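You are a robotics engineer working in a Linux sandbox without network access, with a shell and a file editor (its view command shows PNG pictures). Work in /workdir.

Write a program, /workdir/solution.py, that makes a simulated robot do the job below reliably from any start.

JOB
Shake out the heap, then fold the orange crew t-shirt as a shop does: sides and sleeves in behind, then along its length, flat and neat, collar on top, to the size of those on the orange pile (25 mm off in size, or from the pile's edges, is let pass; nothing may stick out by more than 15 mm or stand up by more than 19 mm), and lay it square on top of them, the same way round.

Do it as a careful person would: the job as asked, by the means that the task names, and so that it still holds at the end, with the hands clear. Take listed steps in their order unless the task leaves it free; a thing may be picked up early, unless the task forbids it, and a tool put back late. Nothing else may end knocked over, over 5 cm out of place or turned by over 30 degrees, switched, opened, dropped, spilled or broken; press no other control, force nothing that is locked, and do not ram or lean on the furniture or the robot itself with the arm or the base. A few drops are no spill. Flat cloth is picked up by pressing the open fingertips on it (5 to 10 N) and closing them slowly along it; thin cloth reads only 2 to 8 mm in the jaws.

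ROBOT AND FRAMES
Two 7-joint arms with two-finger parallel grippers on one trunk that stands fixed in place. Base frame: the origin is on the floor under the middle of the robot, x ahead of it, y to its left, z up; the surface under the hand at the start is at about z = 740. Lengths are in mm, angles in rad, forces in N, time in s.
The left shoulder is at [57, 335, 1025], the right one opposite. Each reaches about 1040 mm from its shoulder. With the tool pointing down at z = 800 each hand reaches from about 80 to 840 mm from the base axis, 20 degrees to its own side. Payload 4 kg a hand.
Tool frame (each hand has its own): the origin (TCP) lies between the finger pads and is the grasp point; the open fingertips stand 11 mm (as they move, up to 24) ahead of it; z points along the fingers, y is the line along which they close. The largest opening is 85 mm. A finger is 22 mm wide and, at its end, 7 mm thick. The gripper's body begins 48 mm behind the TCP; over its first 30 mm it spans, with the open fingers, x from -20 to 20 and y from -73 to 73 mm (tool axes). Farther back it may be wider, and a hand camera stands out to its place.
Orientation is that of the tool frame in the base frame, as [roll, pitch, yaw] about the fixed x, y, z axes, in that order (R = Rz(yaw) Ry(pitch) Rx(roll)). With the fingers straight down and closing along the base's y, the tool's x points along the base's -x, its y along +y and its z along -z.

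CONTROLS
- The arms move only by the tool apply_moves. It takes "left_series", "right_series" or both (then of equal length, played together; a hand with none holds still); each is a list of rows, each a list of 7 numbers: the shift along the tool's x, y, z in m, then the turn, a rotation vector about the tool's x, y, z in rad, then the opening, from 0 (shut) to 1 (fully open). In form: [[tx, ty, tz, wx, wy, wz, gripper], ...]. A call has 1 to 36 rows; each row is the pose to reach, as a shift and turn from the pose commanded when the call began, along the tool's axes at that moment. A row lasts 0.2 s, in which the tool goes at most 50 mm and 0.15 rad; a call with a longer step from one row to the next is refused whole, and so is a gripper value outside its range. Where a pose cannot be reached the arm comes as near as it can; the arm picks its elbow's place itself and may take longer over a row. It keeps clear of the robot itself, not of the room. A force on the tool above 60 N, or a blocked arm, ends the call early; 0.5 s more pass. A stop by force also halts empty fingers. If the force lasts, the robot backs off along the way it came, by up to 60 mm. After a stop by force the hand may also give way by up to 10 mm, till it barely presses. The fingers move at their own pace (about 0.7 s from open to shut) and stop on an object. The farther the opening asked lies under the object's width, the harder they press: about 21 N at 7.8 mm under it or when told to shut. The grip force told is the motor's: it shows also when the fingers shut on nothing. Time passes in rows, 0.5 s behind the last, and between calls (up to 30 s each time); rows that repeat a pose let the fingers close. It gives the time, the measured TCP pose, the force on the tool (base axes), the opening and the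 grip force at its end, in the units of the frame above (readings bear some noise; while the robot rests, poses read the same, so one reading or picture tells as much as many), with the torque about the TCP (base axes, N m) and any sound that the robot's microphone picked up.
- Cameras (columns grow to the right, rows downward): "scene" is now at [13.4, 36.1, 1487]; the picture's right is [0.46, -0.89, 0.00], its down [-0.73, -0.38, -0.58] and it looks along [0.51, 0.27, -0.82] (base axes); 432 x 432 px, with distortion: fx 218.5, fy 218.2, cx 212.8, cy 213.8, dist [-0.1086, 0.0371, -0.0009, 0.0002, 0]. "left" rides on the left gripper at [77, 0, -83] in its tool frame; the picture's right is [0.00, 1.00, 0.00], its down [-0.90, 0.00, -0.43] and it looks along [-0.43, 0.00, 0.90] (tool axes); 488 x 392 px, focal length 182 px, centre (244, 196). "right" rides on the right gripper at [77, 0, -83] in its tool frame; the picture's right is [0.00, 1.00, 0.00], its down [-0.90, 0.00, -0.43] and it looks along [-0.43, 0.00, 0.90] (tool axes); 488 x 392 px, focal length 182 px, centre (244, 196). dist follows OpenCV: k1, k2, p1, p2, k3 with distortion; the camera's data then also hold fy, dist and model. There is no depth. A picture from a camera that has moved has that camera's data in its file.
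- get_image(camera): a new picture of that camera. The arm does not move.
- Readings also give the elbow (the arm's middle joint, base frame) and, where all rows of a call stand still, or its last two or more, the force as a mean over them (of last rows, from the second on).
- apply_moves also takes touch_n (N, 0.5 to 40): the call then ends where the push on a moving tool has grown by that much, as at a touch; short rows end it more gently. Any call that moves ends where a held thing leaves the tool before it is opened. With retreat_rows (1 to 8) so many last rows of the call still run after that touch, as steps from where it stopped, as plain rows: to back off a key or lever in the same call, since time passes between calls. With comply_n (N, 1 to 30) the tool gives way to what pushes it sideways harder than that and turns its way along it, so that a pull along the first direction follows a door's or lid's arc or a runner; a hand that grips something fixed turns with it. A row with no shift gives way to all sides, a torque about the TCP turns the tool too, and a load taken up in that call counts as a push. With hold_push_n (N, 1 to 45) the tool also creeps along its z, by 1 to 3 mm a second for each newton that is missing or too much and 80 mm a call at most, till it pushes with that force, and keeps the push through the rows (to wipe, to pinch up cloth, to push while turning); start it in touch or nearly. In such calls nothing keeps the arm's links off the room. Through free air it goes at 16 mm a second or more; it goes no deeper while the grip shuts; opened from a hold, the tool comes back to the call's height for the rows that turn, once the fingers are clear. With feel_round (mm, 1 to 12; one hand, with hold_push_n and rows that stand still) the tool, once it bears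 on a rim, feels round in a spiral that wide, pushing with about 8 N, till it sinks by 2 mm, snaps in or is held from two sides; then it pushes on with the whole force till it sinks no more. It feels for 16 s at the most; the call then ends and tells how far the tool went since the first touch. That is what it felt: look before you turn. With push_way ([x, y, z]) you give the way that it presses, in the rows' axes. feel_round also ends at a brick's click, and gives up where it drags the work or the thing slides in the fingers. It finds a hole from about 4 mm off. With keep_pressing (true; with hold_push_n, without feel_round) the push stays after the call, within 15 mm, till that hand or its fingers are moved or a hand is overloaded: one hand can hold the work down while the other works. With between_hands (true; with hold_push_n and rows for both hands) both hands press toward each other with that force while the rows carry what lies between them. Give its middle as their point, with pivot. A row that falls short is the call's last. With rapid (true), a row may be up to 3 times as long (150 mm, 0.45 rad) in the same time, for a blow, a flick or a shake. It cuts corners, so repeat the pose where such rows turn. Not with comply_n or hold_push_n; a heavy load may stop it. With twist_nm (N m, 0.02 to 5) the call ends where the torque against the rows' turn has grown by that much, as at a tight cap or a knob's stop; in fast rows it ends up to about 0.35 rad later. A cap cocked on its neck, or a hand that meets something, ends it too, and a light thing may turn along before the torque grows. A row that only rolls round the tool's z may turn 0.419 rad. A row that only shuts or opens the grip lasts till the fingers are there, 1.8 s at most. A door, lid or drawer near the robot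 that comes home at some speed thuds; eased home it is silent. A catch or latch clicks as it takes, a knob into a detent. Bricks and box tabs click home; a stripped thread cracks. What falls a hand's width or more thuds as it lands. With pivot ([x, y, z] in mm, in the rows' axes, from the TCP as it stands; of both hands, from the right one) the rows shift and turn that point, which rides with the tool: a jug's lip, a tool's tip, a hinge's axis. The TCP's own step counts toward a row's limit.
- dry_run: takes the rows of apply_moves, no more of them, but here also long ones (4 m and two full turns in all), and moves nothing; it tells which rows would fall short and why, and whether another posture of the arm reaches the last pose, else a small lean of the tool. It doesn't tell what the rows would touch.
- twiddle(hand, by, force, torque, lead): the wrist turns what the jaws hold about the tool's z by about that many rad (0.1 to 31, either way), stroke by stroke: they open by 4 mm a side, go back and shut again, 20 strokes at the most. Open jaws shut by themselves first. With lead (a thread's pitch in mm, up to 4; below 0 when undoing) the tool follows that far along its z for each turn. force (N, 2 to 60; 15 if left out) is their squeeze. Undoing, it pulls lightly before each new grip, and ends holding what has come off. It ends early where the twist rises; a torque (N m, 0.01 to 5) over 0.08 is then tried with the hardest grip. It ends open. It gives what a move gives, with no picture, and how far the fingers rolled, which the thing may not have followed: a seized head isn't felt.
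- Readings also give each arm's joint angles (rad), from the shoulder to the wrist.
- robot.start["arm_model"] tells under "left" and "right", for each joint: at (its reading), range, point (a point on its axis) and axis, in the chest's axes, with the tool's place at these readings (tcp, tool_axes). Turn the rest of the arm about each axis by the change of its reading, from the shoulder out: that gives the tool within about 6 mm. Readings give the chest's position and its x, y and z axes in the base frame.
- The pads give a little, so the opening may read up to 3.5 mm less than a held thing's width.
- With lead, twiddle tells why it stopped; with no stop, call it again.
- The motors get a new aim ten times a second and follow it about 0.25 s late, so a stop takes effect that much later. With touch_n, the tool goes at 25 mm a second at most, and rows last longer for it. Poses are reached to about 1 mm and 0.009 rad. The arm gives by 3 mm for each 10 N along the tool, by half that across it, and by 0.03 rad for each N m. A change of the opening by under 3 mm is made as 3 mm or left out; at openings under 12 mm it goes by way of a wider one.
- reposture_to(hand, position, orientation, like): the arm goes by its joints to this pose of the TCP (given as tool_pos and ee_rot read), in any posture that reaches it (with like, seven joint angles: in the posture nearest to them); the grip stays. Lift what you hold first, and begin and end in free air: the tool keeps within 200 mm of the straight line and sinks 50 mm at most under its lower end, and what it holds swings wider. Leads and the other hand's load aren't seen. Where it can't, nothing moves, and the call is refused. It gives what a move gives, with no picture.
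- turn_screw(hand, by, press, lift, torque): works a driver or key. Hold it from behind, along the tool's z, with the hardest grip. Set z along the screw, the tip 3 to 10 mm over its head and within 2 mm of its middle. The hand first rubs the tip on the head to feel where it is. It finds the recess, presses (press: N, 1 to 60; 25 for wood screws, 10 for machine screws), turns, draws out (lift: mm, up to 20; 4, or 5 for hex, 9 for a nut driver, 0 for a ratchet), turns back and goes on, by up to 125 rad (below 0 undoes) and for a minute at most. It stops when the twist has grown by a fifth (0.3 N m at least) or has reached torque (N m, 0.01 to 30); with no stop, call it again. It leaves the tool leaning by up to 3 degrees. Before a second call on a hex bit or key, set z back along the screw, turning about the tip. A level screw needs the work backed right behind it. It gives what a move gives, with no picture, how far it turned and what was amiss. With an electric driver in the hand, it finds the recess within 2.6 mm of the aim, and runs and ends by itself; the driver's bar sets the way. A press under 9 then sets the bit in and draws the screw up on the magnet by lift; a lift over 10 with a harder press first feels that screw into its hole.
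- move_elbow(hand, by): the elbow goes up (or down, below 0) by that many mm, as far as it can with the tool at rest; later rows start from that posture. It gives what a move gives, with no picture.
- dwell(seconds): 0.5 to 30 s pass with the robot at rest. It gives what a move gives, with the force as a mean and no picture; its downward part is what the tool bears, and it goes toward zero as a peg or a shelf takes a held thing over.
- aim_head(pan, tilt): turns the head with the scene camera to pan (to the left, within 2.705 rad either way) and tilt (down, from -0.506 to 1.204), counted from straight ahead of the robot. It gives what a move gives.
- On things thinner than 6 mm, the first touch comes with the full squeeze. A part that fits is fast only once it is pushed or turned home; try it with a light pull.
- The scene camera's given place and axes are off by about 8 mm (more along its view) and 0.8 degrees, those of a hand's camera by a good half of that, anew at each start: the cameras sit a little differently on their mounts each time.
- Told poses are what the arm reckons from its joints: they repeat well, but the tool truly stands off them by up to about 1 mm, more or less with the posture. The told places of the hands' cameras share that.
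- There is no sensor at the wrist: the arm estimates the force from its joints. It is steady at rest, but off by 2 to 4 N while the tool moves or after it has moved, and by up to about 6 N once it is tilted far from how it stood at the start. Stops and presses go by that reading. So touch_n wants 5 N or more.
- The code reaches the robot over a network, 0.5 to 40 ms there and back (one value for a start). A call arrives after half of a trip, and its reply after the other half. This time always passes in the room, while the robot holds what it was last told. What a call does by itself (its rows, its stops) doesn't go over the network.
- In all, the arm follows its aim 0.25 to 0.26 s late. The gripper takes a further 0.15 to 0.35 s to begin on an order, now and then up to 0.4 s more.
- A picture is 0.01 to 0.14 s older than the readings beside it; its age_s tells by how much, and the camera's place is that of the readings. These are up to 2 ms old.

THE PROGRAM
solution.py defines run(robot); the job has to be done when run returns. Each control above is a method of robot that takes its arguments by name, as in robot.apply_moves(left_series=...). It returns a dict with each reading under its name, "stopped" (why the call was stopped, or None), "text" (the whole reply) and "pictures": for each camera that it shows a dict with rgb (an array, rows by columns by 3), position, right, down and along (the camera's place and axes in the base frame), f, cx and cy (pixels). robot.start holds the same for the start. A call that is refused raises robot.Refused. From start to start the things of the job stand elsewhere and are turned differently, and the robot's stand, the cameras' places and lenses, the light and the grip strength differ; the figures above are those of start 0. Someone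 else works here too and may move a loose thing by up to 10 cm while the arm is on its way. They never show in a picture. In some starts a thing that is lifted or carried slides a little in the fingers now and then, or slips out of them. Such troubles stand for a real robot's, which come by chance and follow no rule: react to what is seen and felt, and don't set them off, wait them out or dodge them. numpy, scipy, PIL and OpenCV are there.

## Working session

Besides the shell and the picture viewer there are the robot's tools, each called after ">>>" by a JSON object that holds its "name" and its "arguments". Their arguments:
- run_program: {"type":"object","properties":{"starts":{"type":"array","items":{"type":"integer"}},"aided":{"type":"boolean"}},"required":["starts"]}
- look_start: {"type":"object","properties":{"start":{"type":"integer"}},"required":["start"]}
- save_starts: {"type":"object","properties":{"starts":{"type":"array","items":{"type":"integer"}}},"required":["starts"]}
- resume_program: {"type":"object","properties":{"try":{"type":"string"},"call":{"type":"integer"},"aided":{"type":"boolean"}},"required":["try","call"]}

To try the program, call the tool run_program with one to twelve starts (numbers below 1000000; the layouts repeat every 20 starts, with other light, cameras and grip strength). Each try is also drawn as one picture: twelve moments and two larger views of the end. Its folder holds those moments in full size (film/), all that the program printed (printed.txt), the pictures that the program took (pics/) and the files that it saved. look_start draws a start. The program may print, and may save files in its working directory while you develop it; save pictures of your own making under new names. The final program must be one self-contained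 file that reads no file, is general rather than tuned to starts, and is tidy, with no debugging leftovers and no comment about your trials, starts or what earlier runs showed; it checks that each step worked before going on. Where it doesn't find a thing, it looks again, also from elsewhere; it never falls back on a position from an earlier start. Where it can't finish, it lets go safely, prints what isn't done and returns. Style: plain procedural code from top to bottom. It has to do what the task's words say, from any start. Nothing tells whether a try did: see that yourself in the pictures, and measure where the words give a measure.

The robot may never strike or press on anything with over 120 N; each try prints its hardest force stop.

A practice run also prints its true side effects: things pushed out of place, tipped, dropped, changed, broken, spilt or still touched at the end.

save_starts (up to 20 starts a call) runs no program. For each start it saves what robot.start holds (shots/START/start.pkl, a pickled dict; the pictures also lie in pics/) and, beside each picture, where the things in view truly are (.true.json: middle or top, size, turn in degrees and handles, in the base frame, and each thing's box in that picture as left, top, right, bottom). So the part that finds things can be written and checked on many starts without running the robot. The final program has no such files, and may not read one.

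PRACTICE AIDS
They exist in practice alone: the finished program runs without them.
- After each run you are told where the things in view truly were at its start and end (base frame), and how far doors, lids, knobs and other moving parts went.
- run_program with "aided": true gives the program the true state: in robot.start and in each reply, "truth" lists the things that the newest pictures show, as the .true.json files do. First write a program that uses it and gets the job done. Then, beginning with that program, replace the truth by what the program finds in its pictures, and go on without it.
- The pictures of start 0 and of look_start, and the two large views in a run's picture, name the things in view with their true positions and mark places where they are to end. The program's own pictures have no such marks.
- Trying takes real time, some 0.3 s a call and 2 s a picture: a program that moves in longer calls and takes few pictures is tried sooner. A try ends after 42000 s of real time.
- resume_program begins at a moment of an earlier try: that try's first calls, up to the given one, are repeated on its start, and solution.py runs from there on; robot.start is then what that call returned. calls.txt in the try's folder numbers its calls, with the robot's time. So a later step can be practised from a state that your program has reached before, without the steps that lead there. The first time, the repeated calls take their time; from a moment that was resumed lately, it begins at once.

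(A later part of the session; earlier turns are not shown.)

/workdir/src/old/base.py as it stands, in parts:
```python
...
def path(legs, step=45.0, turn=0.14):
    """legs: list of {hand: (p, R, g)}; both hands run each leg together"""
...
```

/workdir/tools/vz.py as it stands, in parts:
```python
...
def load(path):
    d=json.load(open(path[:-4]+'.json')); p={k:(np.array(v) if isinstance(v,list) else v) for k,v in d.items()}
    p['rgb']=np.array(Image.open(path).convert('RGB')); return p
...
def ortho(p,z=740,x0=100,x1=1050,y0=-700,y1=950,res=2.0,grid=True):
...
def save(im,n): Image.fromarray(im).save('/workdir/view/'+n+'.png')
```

```bash
cd /workdir; sed -n '/^def pinch/,$p' runs/005_start101/solution.py | head -220
```

```text
def pinch(spots, w=60.0, how="push"):
    """spots: {hand: (xy, yaw)}"""
    up = {h: low_pose(h, p, a, w, 70) for h, (p, a) in spots.items()}
    lo = {h: low_pose(h, p, a, w, 7 if how == "push" else 1.5) for h, (p, a) in spots.items()}
    go({h: W(*up[h], w / 85) for h in spots}, {}, {h: W(*lo[h]) for h in spots}, {}, step=90, turn=0.3, rapid=True)
    show("  low")
    if how == "push":
        h0 = list(spots)[0]
        go({**{h: W() for h in spots}, "n": 3}, {**{h: W(g=0.0) for h in spots}, "n": S.get("close_n", 3)}, hold_push_n=7.0)
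    else:
        go({**{h: W(S[h]["p"] + [0, 0, 0.02], g=0.35) for h in spots}}, {h: W(S[h]["p"] + [0, 0, tip_ahead(5) - tip_ahead(w) - 2], g=0.0) for h in spots}, {"n": 2})
    show("  pinched")


def shake(hands, d, n=2):
    base = {h: S[h]["p"].copy() for h in hands}
    legs = []
    for _ in range(n):
        legs += [{h: W(base[h] + d) for h in hands}, {h: W(base[h]) for h in hands}]
    go(*legs, step=149, rapid=True)

FAST = dict(step=90, turn=0.3, rapid=True)


def look(cams, tag):
    pics = {c: snap(c) for c in cams}
    show(tag)
    truth()
    return pics


def view_pose(h, p, z):
    yaw = azimuth(h, p)
    R = down(yaw, 0.45)
    q = P3(p, z) - R @ V(77, 0, -83)
    return W(q, reach(h, q, yaw, 0.45))


def tip_of(c, d, inset):
    s = c @ d
    near = c[s > s.max() - 2 * inset]
    n = V(-d[1], d[0])
    t = c[np.argmax(s)]
    near = near[np.abs((near - t) @ n) < 50]
    u = unit(t - near.mean(0)) + d
    return t - unit(u) * inset


def regrasp(h, first):
    o = OTHER[h]
    spot = V(540, 150) if h == "left" else V(540, 220)
    d = V(0, 1) if h == "left" else unit(V(0.5, -1))
    top = P3(spot, 1700)
    if first:
        go({h: at(h, P3(spot, 1200), least=0.4)}, {h: at(h, top), o: at(o, V(450, -300, 1100))}, **FAST)
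    else:
        side = V(520, spot[1] + SIGN[o] * 290, 1120)
        go({h: W(S[h]["p"] + [0, 0, 90])}, {h: at(h, P3(spot, 1120), least=0.3), o: at(o, side, least=0.3)}, {o: W(g=1.0)},
           {h: at(h, P3(spot, 1300), least=0.7), "n": 3}, {h: at(h, top), o: at(o, side + [-60, SIGN[o] * 150, 50], least=0.2)}, **FAST)
    shake([h], V(0, 0, -110), 3)
    look(["scene"], "swing")
    go({h: W(), "n": 2})
    c = hanging(look(["scene"], "hang " + h)["scene"], spot[0])
    L = top[2] - c[:, 1].min()
    print("  length", L, c[np.argmin(c[:, 1])])
    touch = min(top[2], TABLE + L + 20)
    end = P3(spot + d * 260, touch - 230)
    go({h: at(h, P3(spot, touch), least=0.6)}, {h: at(h, end, least=0.6), o: view_pose(o, spot - d * 120, 1100), "step": 60}, **FAST)
    pic = look([o, "scene"], "laid")[o]
    t = tip_of(outlines(pic)[0], -d, 22)
    print("  tip", t)
    pinch({o: (t, facing(o, t, ang(d)))}, how=S["how"])
    return L


def stretch(L, z, y0, x=560.0):
    return {h: at(h, V(x, y0 + SIGN[h] * L / 2, z), -SIGN[h] * 0.2 + 0.3 * azimuth(h, V(x, y0 + SIGN[h] * L / 2)), 0.5 if x > 450 else 0.0) for h in HANDS}


def true_shirt():
    return [t for t in S["truth"] if "own_corners" in t][0]


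def run(robot):
    import os, re
    k = int(re.findall(r"\d+", os.getcwd())[-1])
    init(robot)
    S["how"] = "push" if k % 3 else "pos"
    go({"left": W([450, 450, 1150], down(np.pi / 2)), "right": W([450, -100, 1150], down(np.pi / 2))},
       {"left": W([480, 400, 1200], down(0, 0.45)), "right": W([480, -200, 1200], down(0, 0.45))}, **FAST)
    note(robot.aim_head(pan=0.25, tilt=0.45))
    pics = look(["left", "right"], "start")
    c = min(outlines(pics["right"], TABLE + 39, False)[:2], key=lambda c: c[:, 1].mean())
    S["pile"] = cv2.boxPoints(cv2.minAreaRect(c.astype(np.float32))).astype(float)
    heap = outlines(pics["left"], TABLE + 50)[0].mean(0) + [(k % 4 - 1.5) * 20, (k % 5 - 2) * 15]
    print("pile", S["pile"].round().tolist(), "heap", heap)
    if k >= 106:
        return by_truth(k)
    go({"left": W(P3(heap, 930), down(0), 0.7)}, {"left": W(P3(heap, 795))}, {}, {"left": W(g=0.0)}, **FAST)
    show("heap")
    regrasp("left", True)
    L = regrasp("right", False)
    new = "left"
    if k % 2:
        L = regrasp("left", False)
        new = "right"
    span = L - 70
    go({new: W(S[new]["p"] + [0, 0, 100])}, stretch(span * 0.7, 1300, 150), stretch(span, 1450, 150), **FAST)
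    shake(HANDS, V(0, 0, -110), 2)
    c = hanging(look(["scene"], "diagonal")["scene"], 560)
    apex = c[np.argmin(c[:, 1])]
    h = "left" if apex[0] > 150 else "right"
    o = OTHER[h]
    depth = 1450 - apex[1]
    print("  apex", apex, "hem hand", h)
    y0 = 230 if h == "left" else 380
    s2 = span * (0.97 if h == "left" else 0.85)
    go(stretch(s2, TABLE + depth + 20, y0, 350), {**stretch(s2, TABLE + 130, y0, 350 + min(depth - 80, 400)), "step": 60}, {h: W(g=1.0)}, {}, {}, **FAST)
    go({h: W(S[h]["p"] + [0, 0, 150])}, {h: view_pose(h, V(420, 300), 1200)}, **FAST)
    pic = look([h, "scene"], "diagonal laid")[h]
    t = tip_of(outlines(pic)[0], V(-1, 0), 22)
    print("  tip", t)
    pinch({h: (t, facing(h, t, 0.0))}, how=S["how"])
    go({h: W(S[h]["p"] + [0, 0, 100])}, stretch(500, 1250, 230), stretch(600, 1480, 230), **FAST)
    shake(HANDS, V(0, 0, -110), 2)
    look(["scene"], "sleeves slack")
    go(stretch(900, 1480, 230), step=10, touch_n=6.0)
    look(["scene"], "sleeves taut")
    span = np.linalg.norm(S["left"]["p"] - S["right"]["p"]) - 30
    go(stretch(span, 1480, 230), **FAST)
    shake(HANDS, V(0, 0, -110), 2)
    c = hanging(look(["scene"], "sleeves")["scene"], 560)
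    depth = 1480 - c[:, 1].min()
    go(stretch(span, TABLE + depth + 20, 330, 300), {**stretch(span, TABLE + 90, 330, 830), "step": 60}, {h: W(g=1.0) for h in HANDS}, {}, {}, **FAST)
    go({h: W(S[h]["p"] + [-50, 0, 150]) for h in HANDS}, {"left": view_pose("left", V(560, 420), 1350), "right": view_pose("right", V(480, 0), 1250)}, **FAST)
    look(["left", "right", "scene"], "laid from sleeves")
    hem_lay(k) if k % 2 == 0 else None


def corners():
    return np.array(true_shirt()["own_corners"], float)


def overview(tag):
    go({h: W(S[h]["p"] + [0, 0, 120]) for h in HANDS}, {"left": view_pose("left", V(600, 520), 1330), "right": view_pose("right", V(560, 0), 1250)}, **FAST)
    look(["left", "right", "scene"], tag)


def hem_lay(k, held=False):
    if not held:
        C = corners()[:2, :2]
        cen = np.array(true_shirt()["centre"][:2])
        C = C[np.argsort(-C[:, 1])]
        if np.linalg.norm(C[0] - C[1]) < 220 or C[:, 0].min() < 255:
            return
        T = [c + unit(cen - c) * 22 for c in C]
        pinch({h: (t, facing(h, t, 0.0)) for h, t in zip(HANDS, T)}, how=S["how"])
    if held != "air":
        go({h: W(S[h]["p"] + [0, 0, 90]) for h in HANDS}, stretch(350, 1250, 200), **FAST)
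    go(stretch(380, 1540, 200), **FAST)
    go(stretch(620, 1540, 200), step=10, touch_n=6.0)
    look(["scene"], "hem taut")
    span = np.linalg.norm(S["left"]["p"] - S["right"]["p"]) - 15
    go(stretch(span, 1540, 200), **FAST)
    shake(HANDS, V(0, 0, -110), 3)
    go({"left": W(), "n": 2})
    look(["scene"], "hem hold")
    L = 1540 - true_shirt()["neck"][2]

    go(stretch(span, TABLE + L - 10, 310, 790), {**stretch(span, TABLE + L * 0.5, 330, 560), "step": 70}, {**stretch(span, TABLE + 45, 350, 285), "step": 70}, {}, **FAST)
    go({h: W(g=0.6) for h in HANDS})
    overview("laid from hem")


def fold_with(k, P, mid, n, along):
    d = {h: (P[h] - mid) @ n - 143 for h in P}
    print("fold", P, d)
    if min(d.values()) < 20:
        return False
    yaw = {h: facing(h, P[h], ang(n) + (np.pi / 2 if along else 0)) for h in P}
    pinch({h: (P[h], yaw[h]) for h in P}, w=50.0, how=S["how"])
    look(list(P), "fold grip")
    legs = []
    for t in np.linspace(0, np.pi, 9)[1:]:
        leg = {}
        for h in P:
            p, R = low_pose(h, P[h] + n * d[h] * (np.cos(t) - 1), yaw[h], 5, 0)
            leg[h] = W(p + [0, 0, 0.85 * d[h] * np.sin(t) + 12], R)
        legs.append(leg)
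    go(*legs, {}, **FAST)
    look(["scene"], "fold down")
    go({h: W(g=0.45) for h in P})
    return True


def side_fold(k):
    C = corners()[:, :2]
    neck = np.array(true_shirt()["neck"][:2])
    mid = C[:2].mean(0)
    u = unit(neck - mid)
    if u[0] < 0.8 or np.linalg.norm(C[0] - C[1]) < 380 or np.linalg.norm(neck - mid) < 500:
        return
    for n in (V(u[1], -u[0]), V(-u[1], u[0])):
        C = corners()[:, :2]
        hem = max(C[:2], key=lambda c: c @ n) - n * 15 + u * 22
        tip = max(C[2:], key=lambda c: c @ n) - n * 20 - u * 22
        hem[0] = max(hem[0], 268)
        if n[1] < 0:
            fold_with(k, {"right": hem, "left": tip}, mid, n, k % 2)
        else:
            tip[1] = min(tip[1], 760)
            fold_with(k, {"left": tip}, mid, n, k % 2)
            go({"left": W(S["left"]["p"] + [0, 0, 120])}, {"left": at("left", P3(hem, 900))}, **FAST)
            fold_with(k, {"left": hem}, mid, n, k % 2)
        overview("folded")


def by_truth(k):
    C = corners()[:, :2]
    cen = np.array(true_shirt()["centre"][:2])
```

```bash
cd /workdir; python3 - <<'EOF'
import json,glob
for k in list(range(20))+[100,101,105,111]:
    for f in glob.glob(f'shots/{k}/pics/000_scene.true.json'):
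        t=json.load(open(f)); t=t['things'] if isinstance(t,dict) else t
        for x in t:
            if 'own_corners' in x: print(k,x['centre'],x['own_corners'],x['neck'])
EOF
python3 - <<'EOF'
import sys; sys.path[:0]=['/workdir/tools']
import vz,glob,numpy as np,cv2
ims=[]
for k in (101,103,104,108):
    f=sorted(glob.glob(f'/workdir/runs/005_start{k}/pics/*_left.png'))[1]; p=vz.load(f); ims.append(vz.ortho(p,760,230,680,20,470,1.0))
vz.save(np.vstack([np.hstack(ims[:2]),np.hstack(ims[2:])]),'heap')
EOF
```

```text
0 [447.0, 253.0, 784.0] [[353.0, 245.0, 743.0], [457.0, 271.0, 742.0], [366.0, 128.0, 752.0], [378.0, 312.0, 741.0]] [556.0, 221.0, 744.0]
1 [446.0, 253.0, 784.0] [[353.0, 245.0, 743.0], [457.0, 271.0, 742.0], [366.0, 128.0, 752.0], [378.0, 312.0, 741.0]] [556.0, 221.0, 744.0]
2 [447.0, 253.0, 784.0] [[353.0, 245.0, 743.0], [457.0, 271.0, 742.0], [366.0, 128.0, 752.0], [378.0, 312.0, 741.0]] [556.0, 221.0, 744.0]
3 [447.0, 253.0, 784.0] [[353.0, 245.0, 743.0], [457.0, 271.0, 742.0], [366.0, 128.0, 752.0], [378.0, 312.0, 741.0]] [556.0, 221.0, 744.0]
4 [447.0, 253.0, 784.0] [[353.0, 245.0, 743.0], [457.0, 271.0, 742.0], [366.0, 128.0, 752.0], [378.0, 312.0, 741.0]] [556.0, 221.0, 744.0]
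5 [463.0, 208.0, 784.0] [[557.0, 215.0, 743.0], [453.0, 189.0, 742.0], [544.0, 333.0, 752.0], [532.0, 148.0, 741.0]] [354.0, 239.0, 744.0]
6 [463.0, 207.0, 784.0] [[557.0, 215.0, 743.0], [453.0, 189.0, 742.0], [544.0, 333.0, 752.0], [532.0, 148.0, 741.0]] [354.0, 239.0, 744.0]
7 [463.0, 207.0, 784.0] [[557.0, 215.0, 743.0], [453.0, 189.0, 742.0], [544.0, 333.0, 752.0], [532.0, 148.0, 741.0]] [354.0, 239.0, 744.0]
8 [446.0, 253.0, 784.0] [[353.0, 245.0, 743.0], [457.0, 271.0, 742.0], [366.0, 128.0, 752.0], [378.0, 312.0, 741.0]] [556.0, 221.0, 744.0]
9 [463.0, 207.0, 784.0] [[557.0, 215.0, 743.0], [453.0, 189.0, 742.0], [544.0, 333.0, 752.0], [532.0, 148.0, 741.0]] [354.0, 239.0, 744.0]
10 [463.0, 208.0, 784.0] [[557.0, 215.0, 743.0], [453.0, 189.0, 742.0], [544.0, 333.0, 752.0], [532.0, 148.0, 741.0]] [354.0, 239.0, 744.0]
11 [463.0, 207.0, 784.0] [[557.0, 215.0, 743.0], [453.0, 189.0, 742.0], [544.0, 333.0, 752.0], [532.0, 148.0, 741.0]] [354.0, 239.0, 744.0]
12 [463.0, 207.0, 784.0] [[557.0, 215.0, 743.0], [453.0, 189.0, 742.0], [544.0, 333.0, 752.0], [532.0, 148.0, 741.0]] [354.0, 239.0, 744.0]
13 [463.0, 207.0, 784.0] [[557.0, 215.0, 743.0], [453.0, 189.0, 742.0], [544.0, 333.0, 752.0], [532.0, 148.0, 741.0]] [354.0, 239.0, 744.0]
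14 [463.0, 207.0, 784.0] [[557.0, 215.0, 743.0], [453.0, 189.0, 742.0], [544.0, 333.0, 752.0], [532.0, 148.0, 741.0]] [354.0, 239.0, 744.0]
15 [446.0, 253.0, 784.0] [[353.0, 245.0, 743.0], [457.0, 271.0, 742.0], [366.0, 128.0, 752.0], [378.0, 312.0, 741.0]] [556.0, 221.0, 744.0]
16 [446.0, 253.0, 784.0] [[353.0, 245.0, 743.0], [457.0, 271.0, 742.0], [366.0, 128.0, 752.0], [378.0, 312.0, 741.0]] [556.0, 221.0, 744.0]
17 [447.0, 253.0, 784.0] [[353.0, 245.0, 743.0], [457.0, 271.0, 742.0], [366.0, 128.0, 752.0], [378.0, 312.0, 741.0]] [556.0, 221.0, 744.0]
18 [447.0, 253.0, 784.0] [[353.0, 245.0, 743.0], [457.0, 271.0, 742.0], [366.0, 128.0, 752.0], [378.0, 312.0, 741.0]] [556.0, 221.0, 744.0]
19 [447.0, 253.0, 784.0] [[353.0, 245.0, 743.0], [457.0, 271.0, 742.0], [366.0, 128.0, 752.0], [378.0, 312.0, 741.0]] [556.0, 221.0, 744.0]
100 [446.0, 253.0, 784.0] [[353.0, 245.0, 743.0], [457.0, 271.0, 742.0], [366.0, 128.0, 752.0], [378.0, 312.0, 741.0]] [556.0, 221.0, 744.0]
101 [447.0, 253.0, 784.0] [[353.0, 245.0, 743.0], [457.0, 271.0, 742.0], [366.0, 128.0, 752.0], [378.0, 312.0, 741.0]] [556.0, 221.0, 744.0]
105 [463.0, 208.0, 784.0] [[557.0, 215.0, 743.0], [453.0, 189.0, 742.0], [544.0, 333.0, 752.0], [532.0, 148.0, 741.0]] [354.0, 239.0, 744.0]
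111 [463.0, 207.0, 784.0] [[557.0, 215.0, 743.0], [453.0, 189.0, 742.0], [544.0, 333.0, 752.0], [532.0, 148.0, 741.0]] [354.0, 239.0, 744.0]
```

View /workdir/view/heap.png

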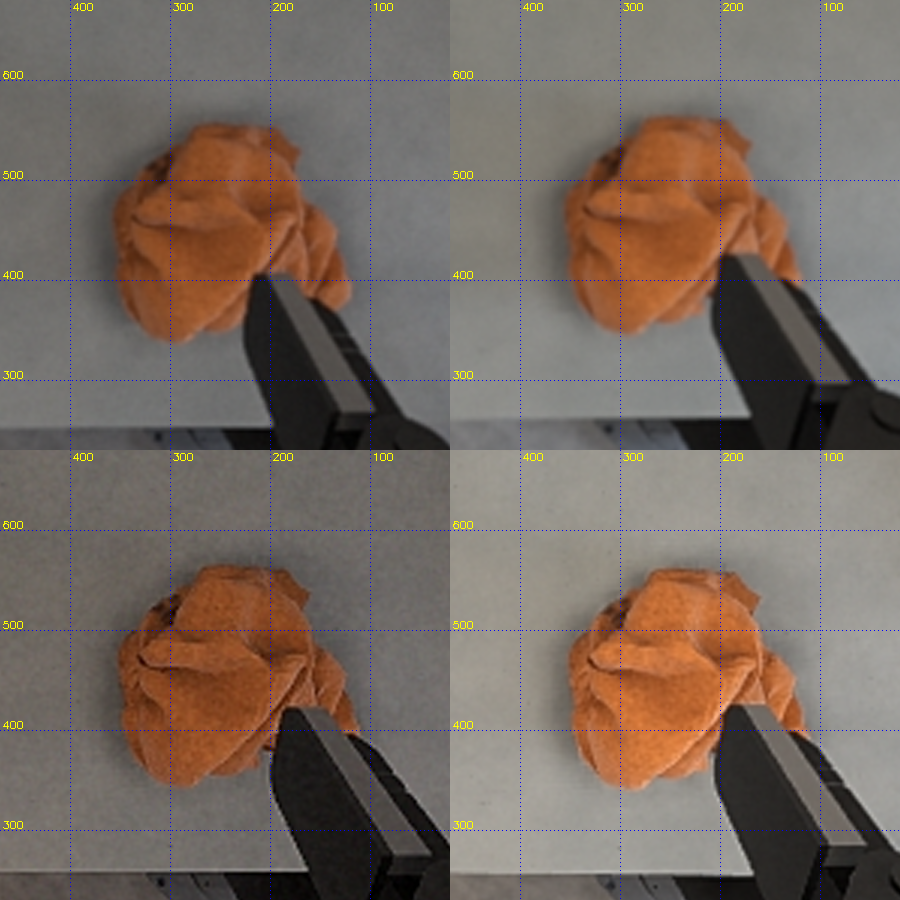

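```bash
cd /workdir; sed -n '/^def by_truth/,$p' runs/005_start101/solution.py; for k in 106 107 108 109 110 111; do echo == $k; sed 's/ q\[[^]]*\]//g; s/\.0\b//g' runs/005_start$k/printed.txt | cut -c1-215 | head -24; done
```

```text
def by_truth(k):
    C = corners()[:, :2]
    cen = np.array(true_shirt()["centre"][:2])
    t = C[0] + unit(cen - C[0]) * 8
    pinch({"left": (t, facing("left", t, ang(cen - C[0])))}, w=50.0, how=S["how"])
    spot = V(540, 200)
    go({"left": at("left", P3(spot, 1200), least=0.4)}, {"left": at("left", P3(spot, 1720)), "right": W([450, -250, 1150], down(1.1, 1.45))}, **FAST)
    shake(["left"], V(0, 0, -110), 3)
    go({"left": W(), "n": 2})
    look(["scene", "right"], "hang hem")
    j = int(np.argmin(corners()[:2, 2]))
    B = corners()[j]
    off = B[:2] - np.array(true_shirt()["centre"][:2])
    if k >= 108:
        off = B[:2] - spot
        need = wrap(np.radians(-125) - ang(off))
        turn = np.clip(need, -1.15, 1.15)
        top = V(500, 200, 1690)
        az = azimuth("left", top)
        go({"left": W(top, down(az + turn, 1.92))}, {"n": 5}, turn=0.14)
        look(["scene", "right"], "hang turned")
        B = corners()[j]
        a = np.clip(wrap(ang(top[:2] - B[:2]) - 1.0) + 1.0, 0.35, 1.75)
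        print("need", need, "approach", a, "wanted", ang(top[:2] - B[:2]))
        R = down(a, np.pi / 2 - 0.15)
        B = B + [0, 0, 8]
        go({"right": W(B - 150 * R[:, 2], R, 0.7)}, {}, **FAST)
        look(["right"], "before corner")
        B = corners()[j] + [0, 0, 8]
        go({"right": W(B + 3 * R[:, 2])}, {}, {"right": W(g=0.0)})
        look(["right", "scene"], "corner")
        go({"right": W(S["right"]["p"] + [0, -100, 120]), "left": W(S["left"]["p"] + [0, 120, -100])}, stretch(380, 1500, 200), **FAST)
        hem_lay(k, "air")
        return side_fold(k)
    low = corners()[:, 2].min()
    ways = [(V(520, 20), V(520, 600)), (V(300, 220), V(850, 200)), (V(850, 180), V(330, 220))]
    a, b = min(ways, key=lambda w: unit(w[1] - w[0]) @ unit(off))
    touch = min(1700, 1720 - low + TABLE + 10)
    print("offset", off, "way", a, b)
    go({"left": at("left", P3(a, touch)), "right": at("right", V(350, -300, 1100), least=0.3)},
       {"left": at("left", P3((a + b) / 2, max(touch - 330, 1000)), least=0.6), "step": 60}, {"left": at("left", P3(b, max(touch - 660, 930)), least=0.6), "step": 60},
       {"right": view_pose("right", V(500, 100), 1150)}, **FAST)
    look(["right", "scene"], "laid fan")
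    B = corners()[j][:2]
    t = B + unit(np.array(true_shirt()["centre"][:2]) - B) * 10
    if np.linalg.norm(S["left"]["p"][:2] - t) < 200 or t[1] > S["left"]["p"][1] + 100:
        print("close hands")
        return
    pinch({"right": (t, facing("right", t, ang(b - a)))}, w=50.0, how=S["how"])
    hem_lay(k, True)
    side_fold(k)
== 106
start t=5.2 | l [479.9, 399.9, 1199.8] F[-1.7, 0.4, 0.1] w85.1 | r [480.2, -199.8, 1200] F[0.9, -1.2, 1.3] w85.1
   truth {'centre': [463, 207, 784], 'top_z': 884, 'own_corners': [[557, 215, 743], [453, 189, 742], [544, 333, 752], [532, 148, 741]], 'lies_open': 0.12, 'neck': [354, 239, 744]}
pile [[310, -274], [642, -362], [710, -102], [378, -15]] heap [468.64503817 195.87022901]
  low t=7.4 | l [549.4, 213.2, 770.5] F[-2.6, 0.3, 5.3] w50.2 | r [480.1, -199.7, 1200.1] F[2.3, -0.8, 1.5] w85.1
  pinched t=10.7 | l [549.3, 213.6, 767.5] F[-1.8, -0.4, 6.4] w6.1 | r [480, -199.8, 1200.1] F[1.8, -0.8, 0] w85.1
hang hem t=22 | l [540.3, 196.1, 1717.6] F[-1.1, -2.3, 0] w5.7 | r [450.5, -249.5, 1149.5] F[-1.8, -0.4, 0.4] w85.1
   truth {'centre': [532, 199, 1344], 'top_z': 1736, 'own_corners': [[564, 189, 1736], [587, 214, 1346], [467, 225, 1033], [599, 201, 1201]], 'lies_open': 0.06, 'neck': [521, 165, 1107]}
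offset [55. 15.] way [850. 180.] [330. 220.]
laid fan t=27.2 | l [369.9, 216, 954.9] F[-0.7, 0.4, 1] w5.7 | r [350.6, -299.8, 1100] F[0.2, 0.5, 2] w85.1
   truth {'centre': [594, 216, 784], 'top_z': 960, 'own_corners': [[397, 205, 943], [592, 331, 763], [775, 252, 741], [749, 159, 779]], 'lies_open': 0.25, 'neck': [799, 137, 748]}
close hands
== 107
start t=4.9 | l [480.5, 399.7, 1199.8] F[0.9, 2.3, -0.3] w85 | r [479.7, -200.2, 1199.8] F[-2.3, -1.6, -1.2] w85
   truth {'centre': [463, 208, 784], 'top_z': 884, 'own_corners': [[557, 215, 743], [453, 189, 742], [544, 333, 752], [532, 148, 741]], 'lies_open': 0.12, 'neck': [354, 239, 744]}
pile [[390, -169], [404, -440], [745, -423], [731, -152]] heap [487.51711027 219.50190114]
  low t=7.1 | l [550.3, 213.6, 770.2] F[-1.3, 1, 4.1] w49.9 | r [480, -200, 1200.2] F[-2, 1.4, 0.2] w85
  pinched t=11 | l [550.7, 213.2, 766.9] F[0.5, -0.8, 6.3] w5.5 | r [479.9, -200.2, 1200.2] F[-2.4, 1.4, 0.3] w85
hang hem t=21.6 | l [542.9, 192.9, 1716.1] F[1.1, 2.9, -1] w4.7 | r [449.5, -250.1, 1150.5] F[-0.4, -0.2, 0.4] w85
   truth {'centre': [563, 187, 1277], 'top_z': 1734, 'own_corners': [[580, 185, 1729], [624, 166, 1291], [496, 207, 944], [644, 203, 1182]], 'lies_open': 0.06, 'neck': [583, 178, 1029]}
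offset [ 61. -21.] way [850. 180.] [330. 220.]
laid fan t=28.7 | l [359.7, 216.9, 959.9] F[-0.5, 2.3, -1.2] w4.7 | r [350, -300.1, 1100.5] F[0.7, 0.2, 0.4] w85
   truth {'centre': [634, 206, 772], 'top_z': 960, 'own_corners': [[389, 209, 934], [592, 301, 756], [833, 234, 741], [765, 211, 770]], 'lies_open': 0.22, 'neck': [876, 137, 762]}
  low t=31 | l [359.8, 217, 960] F[-0.1, -1, -0.1] w4.7 | r [520.3, 140.7, 898.4] F[-0.2, -1, -0.5] w58.9
  pinched t=32.5 | l [359.5, 216.6, 959.9] F[-0.3, 0.1, -1.4] w4.7 | r [523.7, 140.6, 894.5] F[-0.2, -0.3, -1.5] w49.5
hem taut t=41.8 | l [558.8, 510.1, 1540.2] F[1.3, 1.6, -0.4] w4.7 | r [559.6, -109.2, 1540.9] F[-1.9, -1.2, 1.1] w0
   truth {'centre': [567, 510, 1095], 'top_z': 1551, 'own_corners': [[598, 509, 1535], [645, 536, 1110], [504, 532, 770], [643, 523, 991]], 'lies_open': 0.06, 'neck': [585, 504, 845]}
hem hold t=48.5 | l [558.9, 502.5, 1540.7] F[-0.7, 2.3, -0.5] w4.7 | r [559.7, -101.5, 1540.8] F[-1.4, -1.2, -0.8] w0
   truth {'centre': [567, 500, 1096], 'top_z': 1552, 'own_corners': [[599, 502, 1536], [645, 528, 1110], [510, 515, 772], [642, 515, 991]], 'lies_open': 0.06, 'neck': [586, 497, 846]}
laid from hem t=57.3 | l [567.8, 509.9, 1222.7] F[1.7, -0.5, -2.3] w51.1 | r [531.1, -17.2, 1141.7] F[-1.1, 0.1, 1] w50.7
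   truth {'centre': [599, 621, 763], 'top_z': 809, 'own_corners': [[214, 677, 744], [445, 687, 741], [593, 566, 741], [776, 667, 777]], 'lies_open': 0.23, 'neck': [715, 577, 742]}
== 108
start t=4.8 | l [479.8, 399.6, 1200.4] F[1.5, -0.1, -1.1] w85.2 | r [480.1, -199.6, 1200] F[0.3, -0.1, 1.7] w85.2
   truth {'centre': [447, 253, 784], 'top_z': 884, 'own_corners': [[353, 245, 743], [457, 271, 742], [366, 128, 752], [378, 312, 741]], 'lies_open': 0.12, 'neck': [556, 221, 744]}
pile [[481, -100], [529, -369], [868, -309], [820, -40]] heap [420.38356164 257.95890411]
  low t=7.7 | l [360.9, 244.8, 763.8] F[0.1, -0.5, 4.5] w51.5 | r [480.1, -199.7, 1200] F[-1, -2.1, 0.3] w85.2
  pinched t=9.8 | l [361.1, 246.6, 766.5] F[-0.7, -0.1, 8.9] w8 | r [480, -199.7, 1200.1] F[-0.9, -1.4, 0.4] w85.2
hang hem t=27.7 | l [540.1, 200.3, 1719.4] F[2.1, 1.3, -3.2] w7.2 | r [449.6, -249.8, 1149.4] F[-0.3, 0.5, -0.5] w85.2
   truth {'centre': [583, 195, 1460], 'top_z': 1765, 'own_corners': [[565, 194, 1707], [521, 131, 1476], [645, 152, 1173], [561, 156, 1298]], 'lies_open': 0.07, 'neck': [579, 246, 1223]}
hang turned t=30.5 | l [500.2, 200, 1689.6] F[0.4, 0.9, -2.7] w6.8 | r [449.6, -249.8, 1149.4] F[-0.2, -0.3, -0.9] w85.2
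   truth {'centre': [540, 182, 1438], 'top_z': 1739, 'own_corners': [[524, 184, 1684], [462, 143, 1453], [592, 123, 1151], [513, 152, 1275]], 'lies_open': 0.07, 'neck': [557, 232, 1200]}
need -0.3421622135628444 approach 0.9827937232473292 wanted 0.982793723247329
before corner t=33.2 | l [500.2, 199.9, 1689.5] F[0.6, 2.6, -2.3] w6.8 | r [380, 18.3, 1482.7] F[-0.9, 0.5, -2.6] w60
   truth {'centre': [538, 182, 1437], 'top_z': 1738, 'own_corners': [[524, 184, 1684], [460, 139, 1454], [583, 120, 1151], [506, 151, 1275]], 'lies_open': 0.07, 'neck': [552, 230, 1200]}
corner t=41.1 | l [500.2, 199.9, 1689.5] F[0.6, 2.6, -0.5] w6.8 | r [462.1, 140.8, 1461.2] F[-0.6, -0.4, -1.4] w4
   truth {'centre': [536, 184, 1437], 'top_z': 1738, 'own_corners': [[524, 184, 1684], [474, 159, 1455], [580, 120, 1151], [503, 153, 1275]], 'lies_open': 0.07, 'neck': [550, 232, 1200]}
stopped: stopped in row 3 (right hand): the force on the tool changed by as much as was asked; the commanded pose now lies on the row's line, as far along as the tool got
hem taut t=46.8 | l [559.6, 396.6, 1540.7] F[2.6, -5.7, -2.9] w6.8 | r [559.3, 2.4, 1537.5] F[-2, 4.1, -0.7] w3.5
   truth {'centre': [598, 271, 1291], 'top_z': 1568, 'own_corners': [[578, 395, 1517], [578, 11, 1527], [590, 52, 1046], [547, 397, 1094]], 'lies_open': 0.09, 'neck': [596, 351, 1015]}
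hem hold t=53.7 | l [560.3, 392.2, 1539.8] F[1, -3.3, -2.1] w6.5 | r [561.5, 8.5, 1541] F[-1.1, 0.7, -0.9] w3.5
   truth {'centre': [599, 268, 1289], 'top_z': 1567, 'own_corners': [[578, 390, 1516], [581, 17, 1531], [588, 50, 1045], [545, 392, 1092]], 'lies_open': 0.09, 'neck': [598, 346, 1012]}
laid from hem t=62.6 | l [569, 509.2, 1219.3] F[3, 0.4, -0.5] w51.2 | r [533, -18.2, 1143.6] F[-1.9, -1, -0.8] w50.8
   truth {'centre': [573, 389, 751], 'top_z': 794, 'own_corners': [[264, 536, 742], [276, 166, 742], [761, 131, 741], [720, 532, 741]], 'lies_open': 0.63, 'neck': [749, 428, 742]}
== 109
start t=5 | l [479.8, 400, 1200.3] F[-0.5, 0.5, 0.7] w85.2 | r [479.9, -199.7, 1200.1] F[1, -0.5, 0.6] w85.2
   truth {'centre': [463, 207, 784], 'top_z': 884, 'own_corners': [[557, 215, 743], [453, 189, 742], [544, 333, 752], [532, 148, 741]], 'lies_open': 0.12, 'neck': [354, 239, 744]}
pile [[442, -176], [450, -453], [797, -443], [789, -166]] heap [456.76136364 251.01136364]
  low t=7.6 | l [549.1, 214, 770.6] F[1.2, 1.1, 6.7] w50.7 | r [479.9, -200.1, 1200.4] F[1.4, -0.5, -1.2] w85.2
  pinched t=11.9 | l [549.2, 213.2, 767] F[-0.5, 0, 6.3] w6 | r [479.9, -200.1, 1200.4] F[1.2, -0.6, -1.2] w85.2
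hang hem t=28.7 | l [544.9, 196.2, 1717.2] F[-3.3, -0.7, -0.4] w6 | r [450.6, -249.6, 1149.6] F[4.2, -1.2, -2.4] w85.2
   truth {'centre': [538, 202, 1344], 'top_z': 1734, 'own_corners': [[567, 190, 1729], [611, 224, 1354], [472, 225, 1034], [602, 221, 1202]], 'lies_open': 0.06, 'neck': [532, 163, 1106]}
hang turned t=32.2 | l [504.3, 196.7, 1687.8] F[-2.4, -0.6, 1.2] w5.7 | r [450.6, -249.6, 1149.6] F[3.7, -1.2, -1.7] w85.2
   truth {'centre': [508, 199, 1313], 'top_z': 1709, 'own_corners': [[507, 177, 1706], [543, 134, 1323], [502, 274, 1001], [548, 141, 1172]], 'lies_open': 0.07, 'neck': [471, 192, 1074]}
need -2.507631503632558 approach 1.75 wanted 2.1482359429394107
before corner t=34.5 | l [504.7, 197.1, 1687.6] F[-3, -0.8, 1.4] w5.7 | r [569.1, -11.9, 1353.6] F[4.4, -2.9, -2.4] w59.1
   truth {'centre': [508, 199, 1313], 'top_z': 1709, 'own_corners': [[508, 177, 1706], [538, 131, 1323], [512, 271, 1001], [544, 136, 1172]], 'lies_open': 0.06, 'neck': [470, 194, 1074]}
corner t=41.5 | l [504.7, 197.1, 1687.6] F[-3.1, -0.5, 1.4] w5.7 | r [537.3, 134.2, 1330.5] F[4.2, -2.3, -1.9] w3.6
   truth {'centre': [510, 202, 1313], 'top_z': 1709, 'own_corners': [[508, 177, 1706], [537, 131, 1326], [504, 279, 1001], [571, 155, 1175]], 'lies_open': 0.07, 'neck': [472, 195, 1074]}
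stopped: stopped in row 5 (right hand): the force on the tool changed by as much as was asked; the commanded pose now lies on the row's line, as far along as the tool got
hem taut t=48.6 | l [563, 410.9, 1539.2] F[-1.5, -5.2, 0.8] w5.1 | r [556.3, -17.8, 1512.6] F[2.3, 3.9, -0.4] w2.7
   truth {'centre': [571, 209, 1194], 'top_z': 1547, 'own_corners': [[593, 405, 1538], [554, -18, 1517], [579, -40, 972], [517, 401, 997]], 'lies_open': 0.09, 'neck': [577, 225, 885]}
hem hold t=55.2 | l [560.8, 408.7, 1540.3] F[-1.8, -5.6, 0] w5.1 | r [560.1, -14.3, 1524] F[3, 3, -1.5] w2.7
   truth {'centre': [574, 204, 1199], 'top_z': 1547, 'own_corners': [[591, 403, 1538], [557, -15, 1528], [582, -42, 982], [528, 407, 997]], 'lies_open': 0.08, 'neck': [583, 209, 890]}
laid from hem t=59.9 | l [618.1, 440, 1558.4] F[-0.8, 0.3, 0.9] w51.3 | r [585, -2, 1509.1] F[4.1, -1, -1.7] w51.6
   truth {'centre': [624, 344, 764], 'top_z': 822, 'own_corners': [[647, 420, 799], [602, 421, 806], [632, 35, 742], [540, 420, 741]], 'lies_open': 0.21, 'neck': [610, 283, 742]}
== 110
start t=4.9 | l [480.2, 399.5, 1199.7] F[0.3, -1.2, 0.2] w85.3 | r [480.1, -199.9, 1200.1] F[0.4, 1.3, -1.1] w85.3
   truth {'centre': [463, 208, 784], 'top_z': 884, 'own_corners': [[557, 215, 743], [453, 189, 742], [544, 333, 752], [532, 148, 741]], 'lies_open': 0.12, 'neck': [354, 239, 744]}
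pile [[333, -272], [666, -352], [729, -91], [396, -12]] heap [473.37007874 185.66929134]
  low t=7.1 | l [549.7, 213.8, 770.2] F[-0.9, 0.2, 7.1] w50.8 | r [480, -199.8, 1200.2] F[0.7, 0.2, -0.5] w85.3
  pinched t=10.6 | l [549.6, 213.8, 768] F[0.2, -0.8, 7.2] w5.7 | r [479.9, -200, 1200.2] F[0.5, 0.2, -0.4] w85.3
hang hem t=19.9 | l [540.1, 194.5, 1716.9] F[5.6, -0.2, -1.4] w5.1 | r [450, -250.1, 1150.2] F[-0.8, 2.1, -2.9] w85.3
   truth {'centre': [531, 199, 1343], 'top_z': 1737, 'own_corners': [[567, 185, 1737], [607, 223, 1351], [459, 231, 1033], [601, 200, 1197]], 'lies_open': 0.07, 'neck': [532, 163, 1104]}
hang turned t=24.1 | l [500.2, 194.8, 1686.7] F[4.8, 0.9, -0.7] w5.1 | r [450.3, -250, 1150.1] F[-0.3, 2, -3.1] w85.3
   truth {'centre': [504, 196, 1311], 'top_z': 1713, 'own_corners': [[502, 170, 1713], [536, 132, 1319], [509, 276, 1000], [532, 130, 1166]], 'lies_open': 0.06, 'neck': [473, 182, 1071]}
need -2.512340453569391 approach 1.75 wanted 2.0576955586061656
before corner t=26.3 | l [500.6, 195.2, 1686.9] F[4.7, 0.6, -1] w5.1 | r [561.9, -13.7, 1349.3] F[0, 2.2, -0.8] w59.9
   truth {'centre': [502, 196, 1311], 'top_z': 1713, 'own_corners': [[502, 170, 1713], [533, 130, 1319], [515, 274, 1000], [524, 126, 1166]], 'lies_open': 0.06, 'neck': [469, 184, 1072]}
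corner t=31.2 | l [500.7, 195.1, 1686.8] F[4.9, 0.7, -0.9] w5.1 | r [532.9, 133, 1326.1] F[1.1, 2, -1.8] w3.2
   truth {'centre': [501, 198, 1311], 'top_z': 1713, 'own_corners': [[502, 170, 1713], [529, 147, 1320], [510, 279, 1000], [527, 138, 1165]], 'lies_open': 0.06, 'neck': [467, 186, 1072]}
stopped: stopped in row 4 (left hand): the force on the tool changed by as much as was asked; the commanded pose now lies on the row's line, as far along as the tool got
hem taut t=37.4 | l [561.2, 401.3, 1538.3] F[3.9, -8.9, -1.7] w4.9 | r [556.9, -8.1, 1508.6] F[-1.1, 9, -2.7] w3.2
   truth {'centre': [571, 225, 1211], 'top_z': 1547, 'own_corners': [[597, 392, 1540], [569, -1, 1498], [639, 46, 982], [535, 295, 1029]], 'lies_open': 0.09, 'neck': [569, 265, 905]}
hem hold t=53.3 | l [559.4, 398.8, 1540] F[2.4, -6.3, -1.9] w4.9 | r [559.9, -3.8, 1521.3] F[-1.3, 7.2, -3.8] w3.2
   truth {'centre': [573, 217, 1217], 'top_z': 1549, 'own_corners': [[596, 390, 1542], [572, 2, 1512], [638, 45, 995], [536, 283, 1032]], 'lies_open': 0.09, 'neck': [567, 246, 910]}
laid from hem t=58.8 | l [615.6, 429.4, 1555.6] F[4.4, -2.5, -0.5] w51.6 | r [579, 7.3, 1507.4] F[-1.5, 2.6, -3.4] w50.8
   truth {'centre': [607, 239, 769], 'top_z': 825, 'own_corners': [[726, 394, 743], [566, 109, 814], [686, 45, 741], [520, 277, 744]], 'lies_open': 0.18, 'neck': [569, 242, 742]}
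== 111
start t=5 | l [479.5, 399.7, 1200.4] F[0.4, 0.7, -1.1] w85.2 | r [479.6, -200, 1200.1] F[-1.4, 0.6, -0.3] w85.2
   truth {'centre': [463, 207, 784], 'top_z': 884, 'own_corners': [[557, 215, 743], [453, 189, 742], [544, 333, 752], [532, 148, 741]], 'lies_open': 0.12, 'neck': [354, 239, 744]}
pile [[440, -442], [783, -458], [796, -183], [453, -168]] heap [498.34220532 210.20532319]
  low t=7.6 | l [550.5, 213.7, 767.5] F[-1.2, -0.2, 8.9] w51.2 | r [479.5, -200, 1200.1] F[-0.8, -0.5, -1] w85.2
  pinched t=9.9 | l [550.1, 213.5, 767.1] F[1, 0.4, 6.6] w6.5 | r [479.5, -200.1, 1200.2] F[-0.7, -0.4, -0.9] w85.2
hang hem t=25.5 | l [540.1, 200, 1719.4] F[2.1, -2.1, -6.6] w4.8 | r [449.8, -250.1, 1150.3] F[-2.3, -1, 1.9] w85.2
   truth {'centre': [564, 194, 1283], 'top_z': 1737, 'own_corners': [[564, 192, 1737], [613, 173, 1314], [492, 210, 951], [651, 208, 1186]], 'lies_open': 0.06, 'neck': [582, 169, 1036]}
hang turned t=29 | l [499.5, 199.7, 1689.5] F[1.1, -2, -2.4] w4.4 | r [449.8, -250.2, 1150.3] F[-3, -0.6, 2.2] w85.2
   truth {'centre': [506, 172, 1259], 'top_z': 1714, 'own_corners': [[501, 179, 1714], [506, 116, 1290], [490, 244, 925], [556, 91, 1165]], 'lies_open': 0.06, 'neck': [497, 143, 1011]}
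need -1.827402142314246 approach 1.6421037915801868 wanted 1.642103791580187
before corner t=31.4 | l [499.5, 199.7, 1689.5] F[1.8, -2.5, -3.3] w4.4 | r [516.6, -33.1, 1320.2] F[-2.7, 0.8, 2.6] w59.2
   truth {'centre': [502, 172, 1259], 'top_z': 1714, 'own_corners': [[501, 179, 1714], [501, 116, 1290], [481, 243, 926], [549, 91, 1164]], 'lies_open': 0.06, 'neck': [491, 144, 1011]}
corner t=35.5 | l [499.5, 199.7, 1689.5] F[1.6, -2.5, -3] w4.4 | r [501.1, 118.6, 1297.8] F[-1.9, 0.8, 2.3] w4.1
   truth {'centre': [501, 178, 1259], 'top_z': 1714, 'own_corners': [[501, 180, 1714], [501, 143, 1271], [473, 248, 927], [531, 113, 1158]], 'lies_open': 0.06, 'neck': [495, 154, 1011]}
stopped: stopped in row 4 (left hand): the force on the tool changed by as much as was asked; the commanded pose now lies on the row's line, as far along as the tool got
hem taut t=41 | l [558.9, 400.5, 1540.9] F[-1.2, -6.8, -4.9] w5.3 | r [555.4, -4.8, 1507.3] F[-0.5, 4.6, -1.6] w3.6
   truth {'centre': [572, 80, 1317], 'top_z': 1550, 'own_corners': [[593, 393, 1542], [571, 0, 1475], [545, 2, 931], [527, -52, 1376]], 'lies_open': 0.1, 'neck': [575, -53, 1187]}
hem hold t=47.5 | l [560.9, 396.9, 1539.9] F[-1.2, -4.4, -3] w4.8 | r [558.9, -3, 1518.9] F[-1, 3.5, -2.2] w3.6
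   truth {'centre': [578, 78, 1327], 'top_z': 1549, 'own_corners': [[595, 390, 1541], [576, 2, 1488], [558, -1, 943], [536, -49, 1387]], 'lies_open': 0.09, 'neck': [581, -51, 1200]}
laid from hem t=51.7 | l [637.4, 438.9, 1442.7] F[0.2, 0, -3.6] w51.7 | r [621.8, 29.5, 1397.9] F[-0.3, 0, 0] w50.8
   truth {'centre': [626, 39, 1102], 'top_z': 1412, 'own_corners': [[563, 141, 1009], [616, 59, 806], [605, -67, 815], [631, -11, 1266]], 'lies_open': 0.08, 'neck': [664, -41, 1070]}
```

```bash
cd /workdir; cat sim/kin.py; python3 - <<'EOF'
import re,glob,numpy as np
for h in 'lr':
    Q=[]
    for f in glob.glob('/workdir/runs/005_start*/printed.txt'):
        for m in re.finditer(r'\| %s \[(.*?)\] F\[.*?\] w\S+ q\[(.*?)\]'%h,open(f).read()):
            Q.append([*map(float,m[1].split(',')),*map(float,m[2].split(','))])
    Q=np.array(Q); print(h,len(Q)); print(np.percentile(Q[:,3:],[0,5,50,95,100],axis=0).round(2))
EOF
```

```text
import numpy as np, pickle
from scipy.spatial.transform import Rotation as Rot
M=pickle.load(open('/workdir/shots/0/start.pkl','rb'))['arm_model']; CH=np.array([0,0,1024.8])
A={h:{k:np.array(M[h][k],float) for k in M[h]} for h in M}
def rv(a,t):
    K=np.array([[0,-a[2],a[1]],[a[2],0,-a[0]],[-a[1],a[0],0]]); return np.eye(3)+np.sin(t)*K+(1-np.cos(t))*K@K
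for h in A:
    A[h]['axis']/=np.linalg.norm(A[h]['axis'],axis=1)[:,None]; A[h]['R']=Rot.from_matrix(A[h]['tool_axes'].T).as_matrix()
def fk(h,q):
    m=A[h]; R=np.eye(3); t=CH.copy(); P=[]; X=[]
    for i in range(7):
        P.append(R@m['point'][i]+t); X.append(R@m['axis'][i]); r=rv(m['axis'][i],q[i]-m['at'][i]); t=t+R@(m['point'][i]-r@m['point'][i]); R=R@r
    return R@m['tcp']+t,R@m['R'],np.array(P),np.array(X)
def ik(h,q,p,R,it=12):
    q=q.copy(); lo,hi=A[h]['range'].T
    for k in range(it):
        tp,tR,P,X=fk(h,q); e=np.r_[(p-tp)/300,Rot.from_matrix(R@tR.T).as_rotvec()]
        if np.abs(e).max()<3e-4 and k: break
        J=np.vstack([np.cross(X,tp-P).T/300,X.T]); w=np.ones(7)
        u=(q-(lo+hi)/2)/((hi-lo)/2); g=-0.02*u**7*(k==0); g[3]=0
        for _ in range(3):
            Jw=J*w; Ji=Jw.T@np.linalg.inv(Jw@Jw.T+1e-3*np.eye(6)); dq=w*(Ji@e+g-Ji@(Jw@g))
            bad=((q+dq>hi)|(q+dq<lo))&(w>0)&((q>hi-1e-6)|(q<lo+1e-6))
            if not bad.any(): break
            w[bad]=0
        q=np.clip(q+dq*min(1,0.3/(np.abs(dq).max()+1e-9)),lo,hi)
    return q
def caps(h,q):
    p,R,P,X=fk(h,q); z=R[:,2]; c=p+R@[65,0,-110.]
    return [(P[1],P[3],50.),(P[3],P[5],45.),(P[5],p-150*z,45.),(p-150*z,p-90*z,40.),(c-30*R[:,1],c+30*R[:,1],24.),(p-60*z-45*R[:,1],p-60*z+45*R[:,1],20.),(p-50*z,p+10*z,14.)]
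def segd(a,b,c,d):
    t=np.linspace(0,1,15)[:,None]; P=a+t*(b-a); u=d-c; s=np.clip((P-c)@u/(u@u),0,1)[:,None]
    return np.linalg.norm(P-c-s*u,axis=1).min()
def clearance(ql,qr):
    L,R=caps('left',ql),caps('right',qr); o={}
    o['arms']=min(segd(a,b,c,d)-r-s for a,b,r in L for c,d,s in R)
    o['mast']=min(segd(a,b,np.array([-40,0,850.]),np.array([-20,0,1500.]))-r-60 for a,b,r in L+R)
    o['table']=min([min(a[2],b[2])-r-740 for K in (L,R) for a,b,r in K[1:6]])
    o['wall']=min([1045-max(a[0],b[0])-r for a,b,r in L+R])
    o['self']=min(segd(K[0][0],K[0][1],a,b)-r-50 for K in (L,R) for a,b,r in K[2:])
    return o
l 163
[[-1.6  -0.31 -2.4   0.05 -2.26 -0.16 -1.35]
 [-1.25 -0.05 -2.25  0.54 -0.92  0.08 -0.37]
 [-0.23  0.35 -0.06  1.36 -0.05  0.83  0.15]
 [ 0.34  0.88  0.52  2.26  0.62  1.56  1.04]
 [ 0.55  1.    1.45  2.53  0.99  2.05  1.32]]
r 163
[[ 0.31 -1.49 -0.23  0.04 -0.66 -0.08 -1.62]
 [ 0.55 -1.43 -0.13  0.57 -0.48 -0.06 -1.09]
 [ 0.9   0.2   0.47  1.25 -0.04  1.24  0.04]
 [ 2.98  1.26  1.54  2.19  1.07  1.49  0.85]
 [ 3.08  1.43  1.66  2.2   1.26  2.05  0.95]]
```

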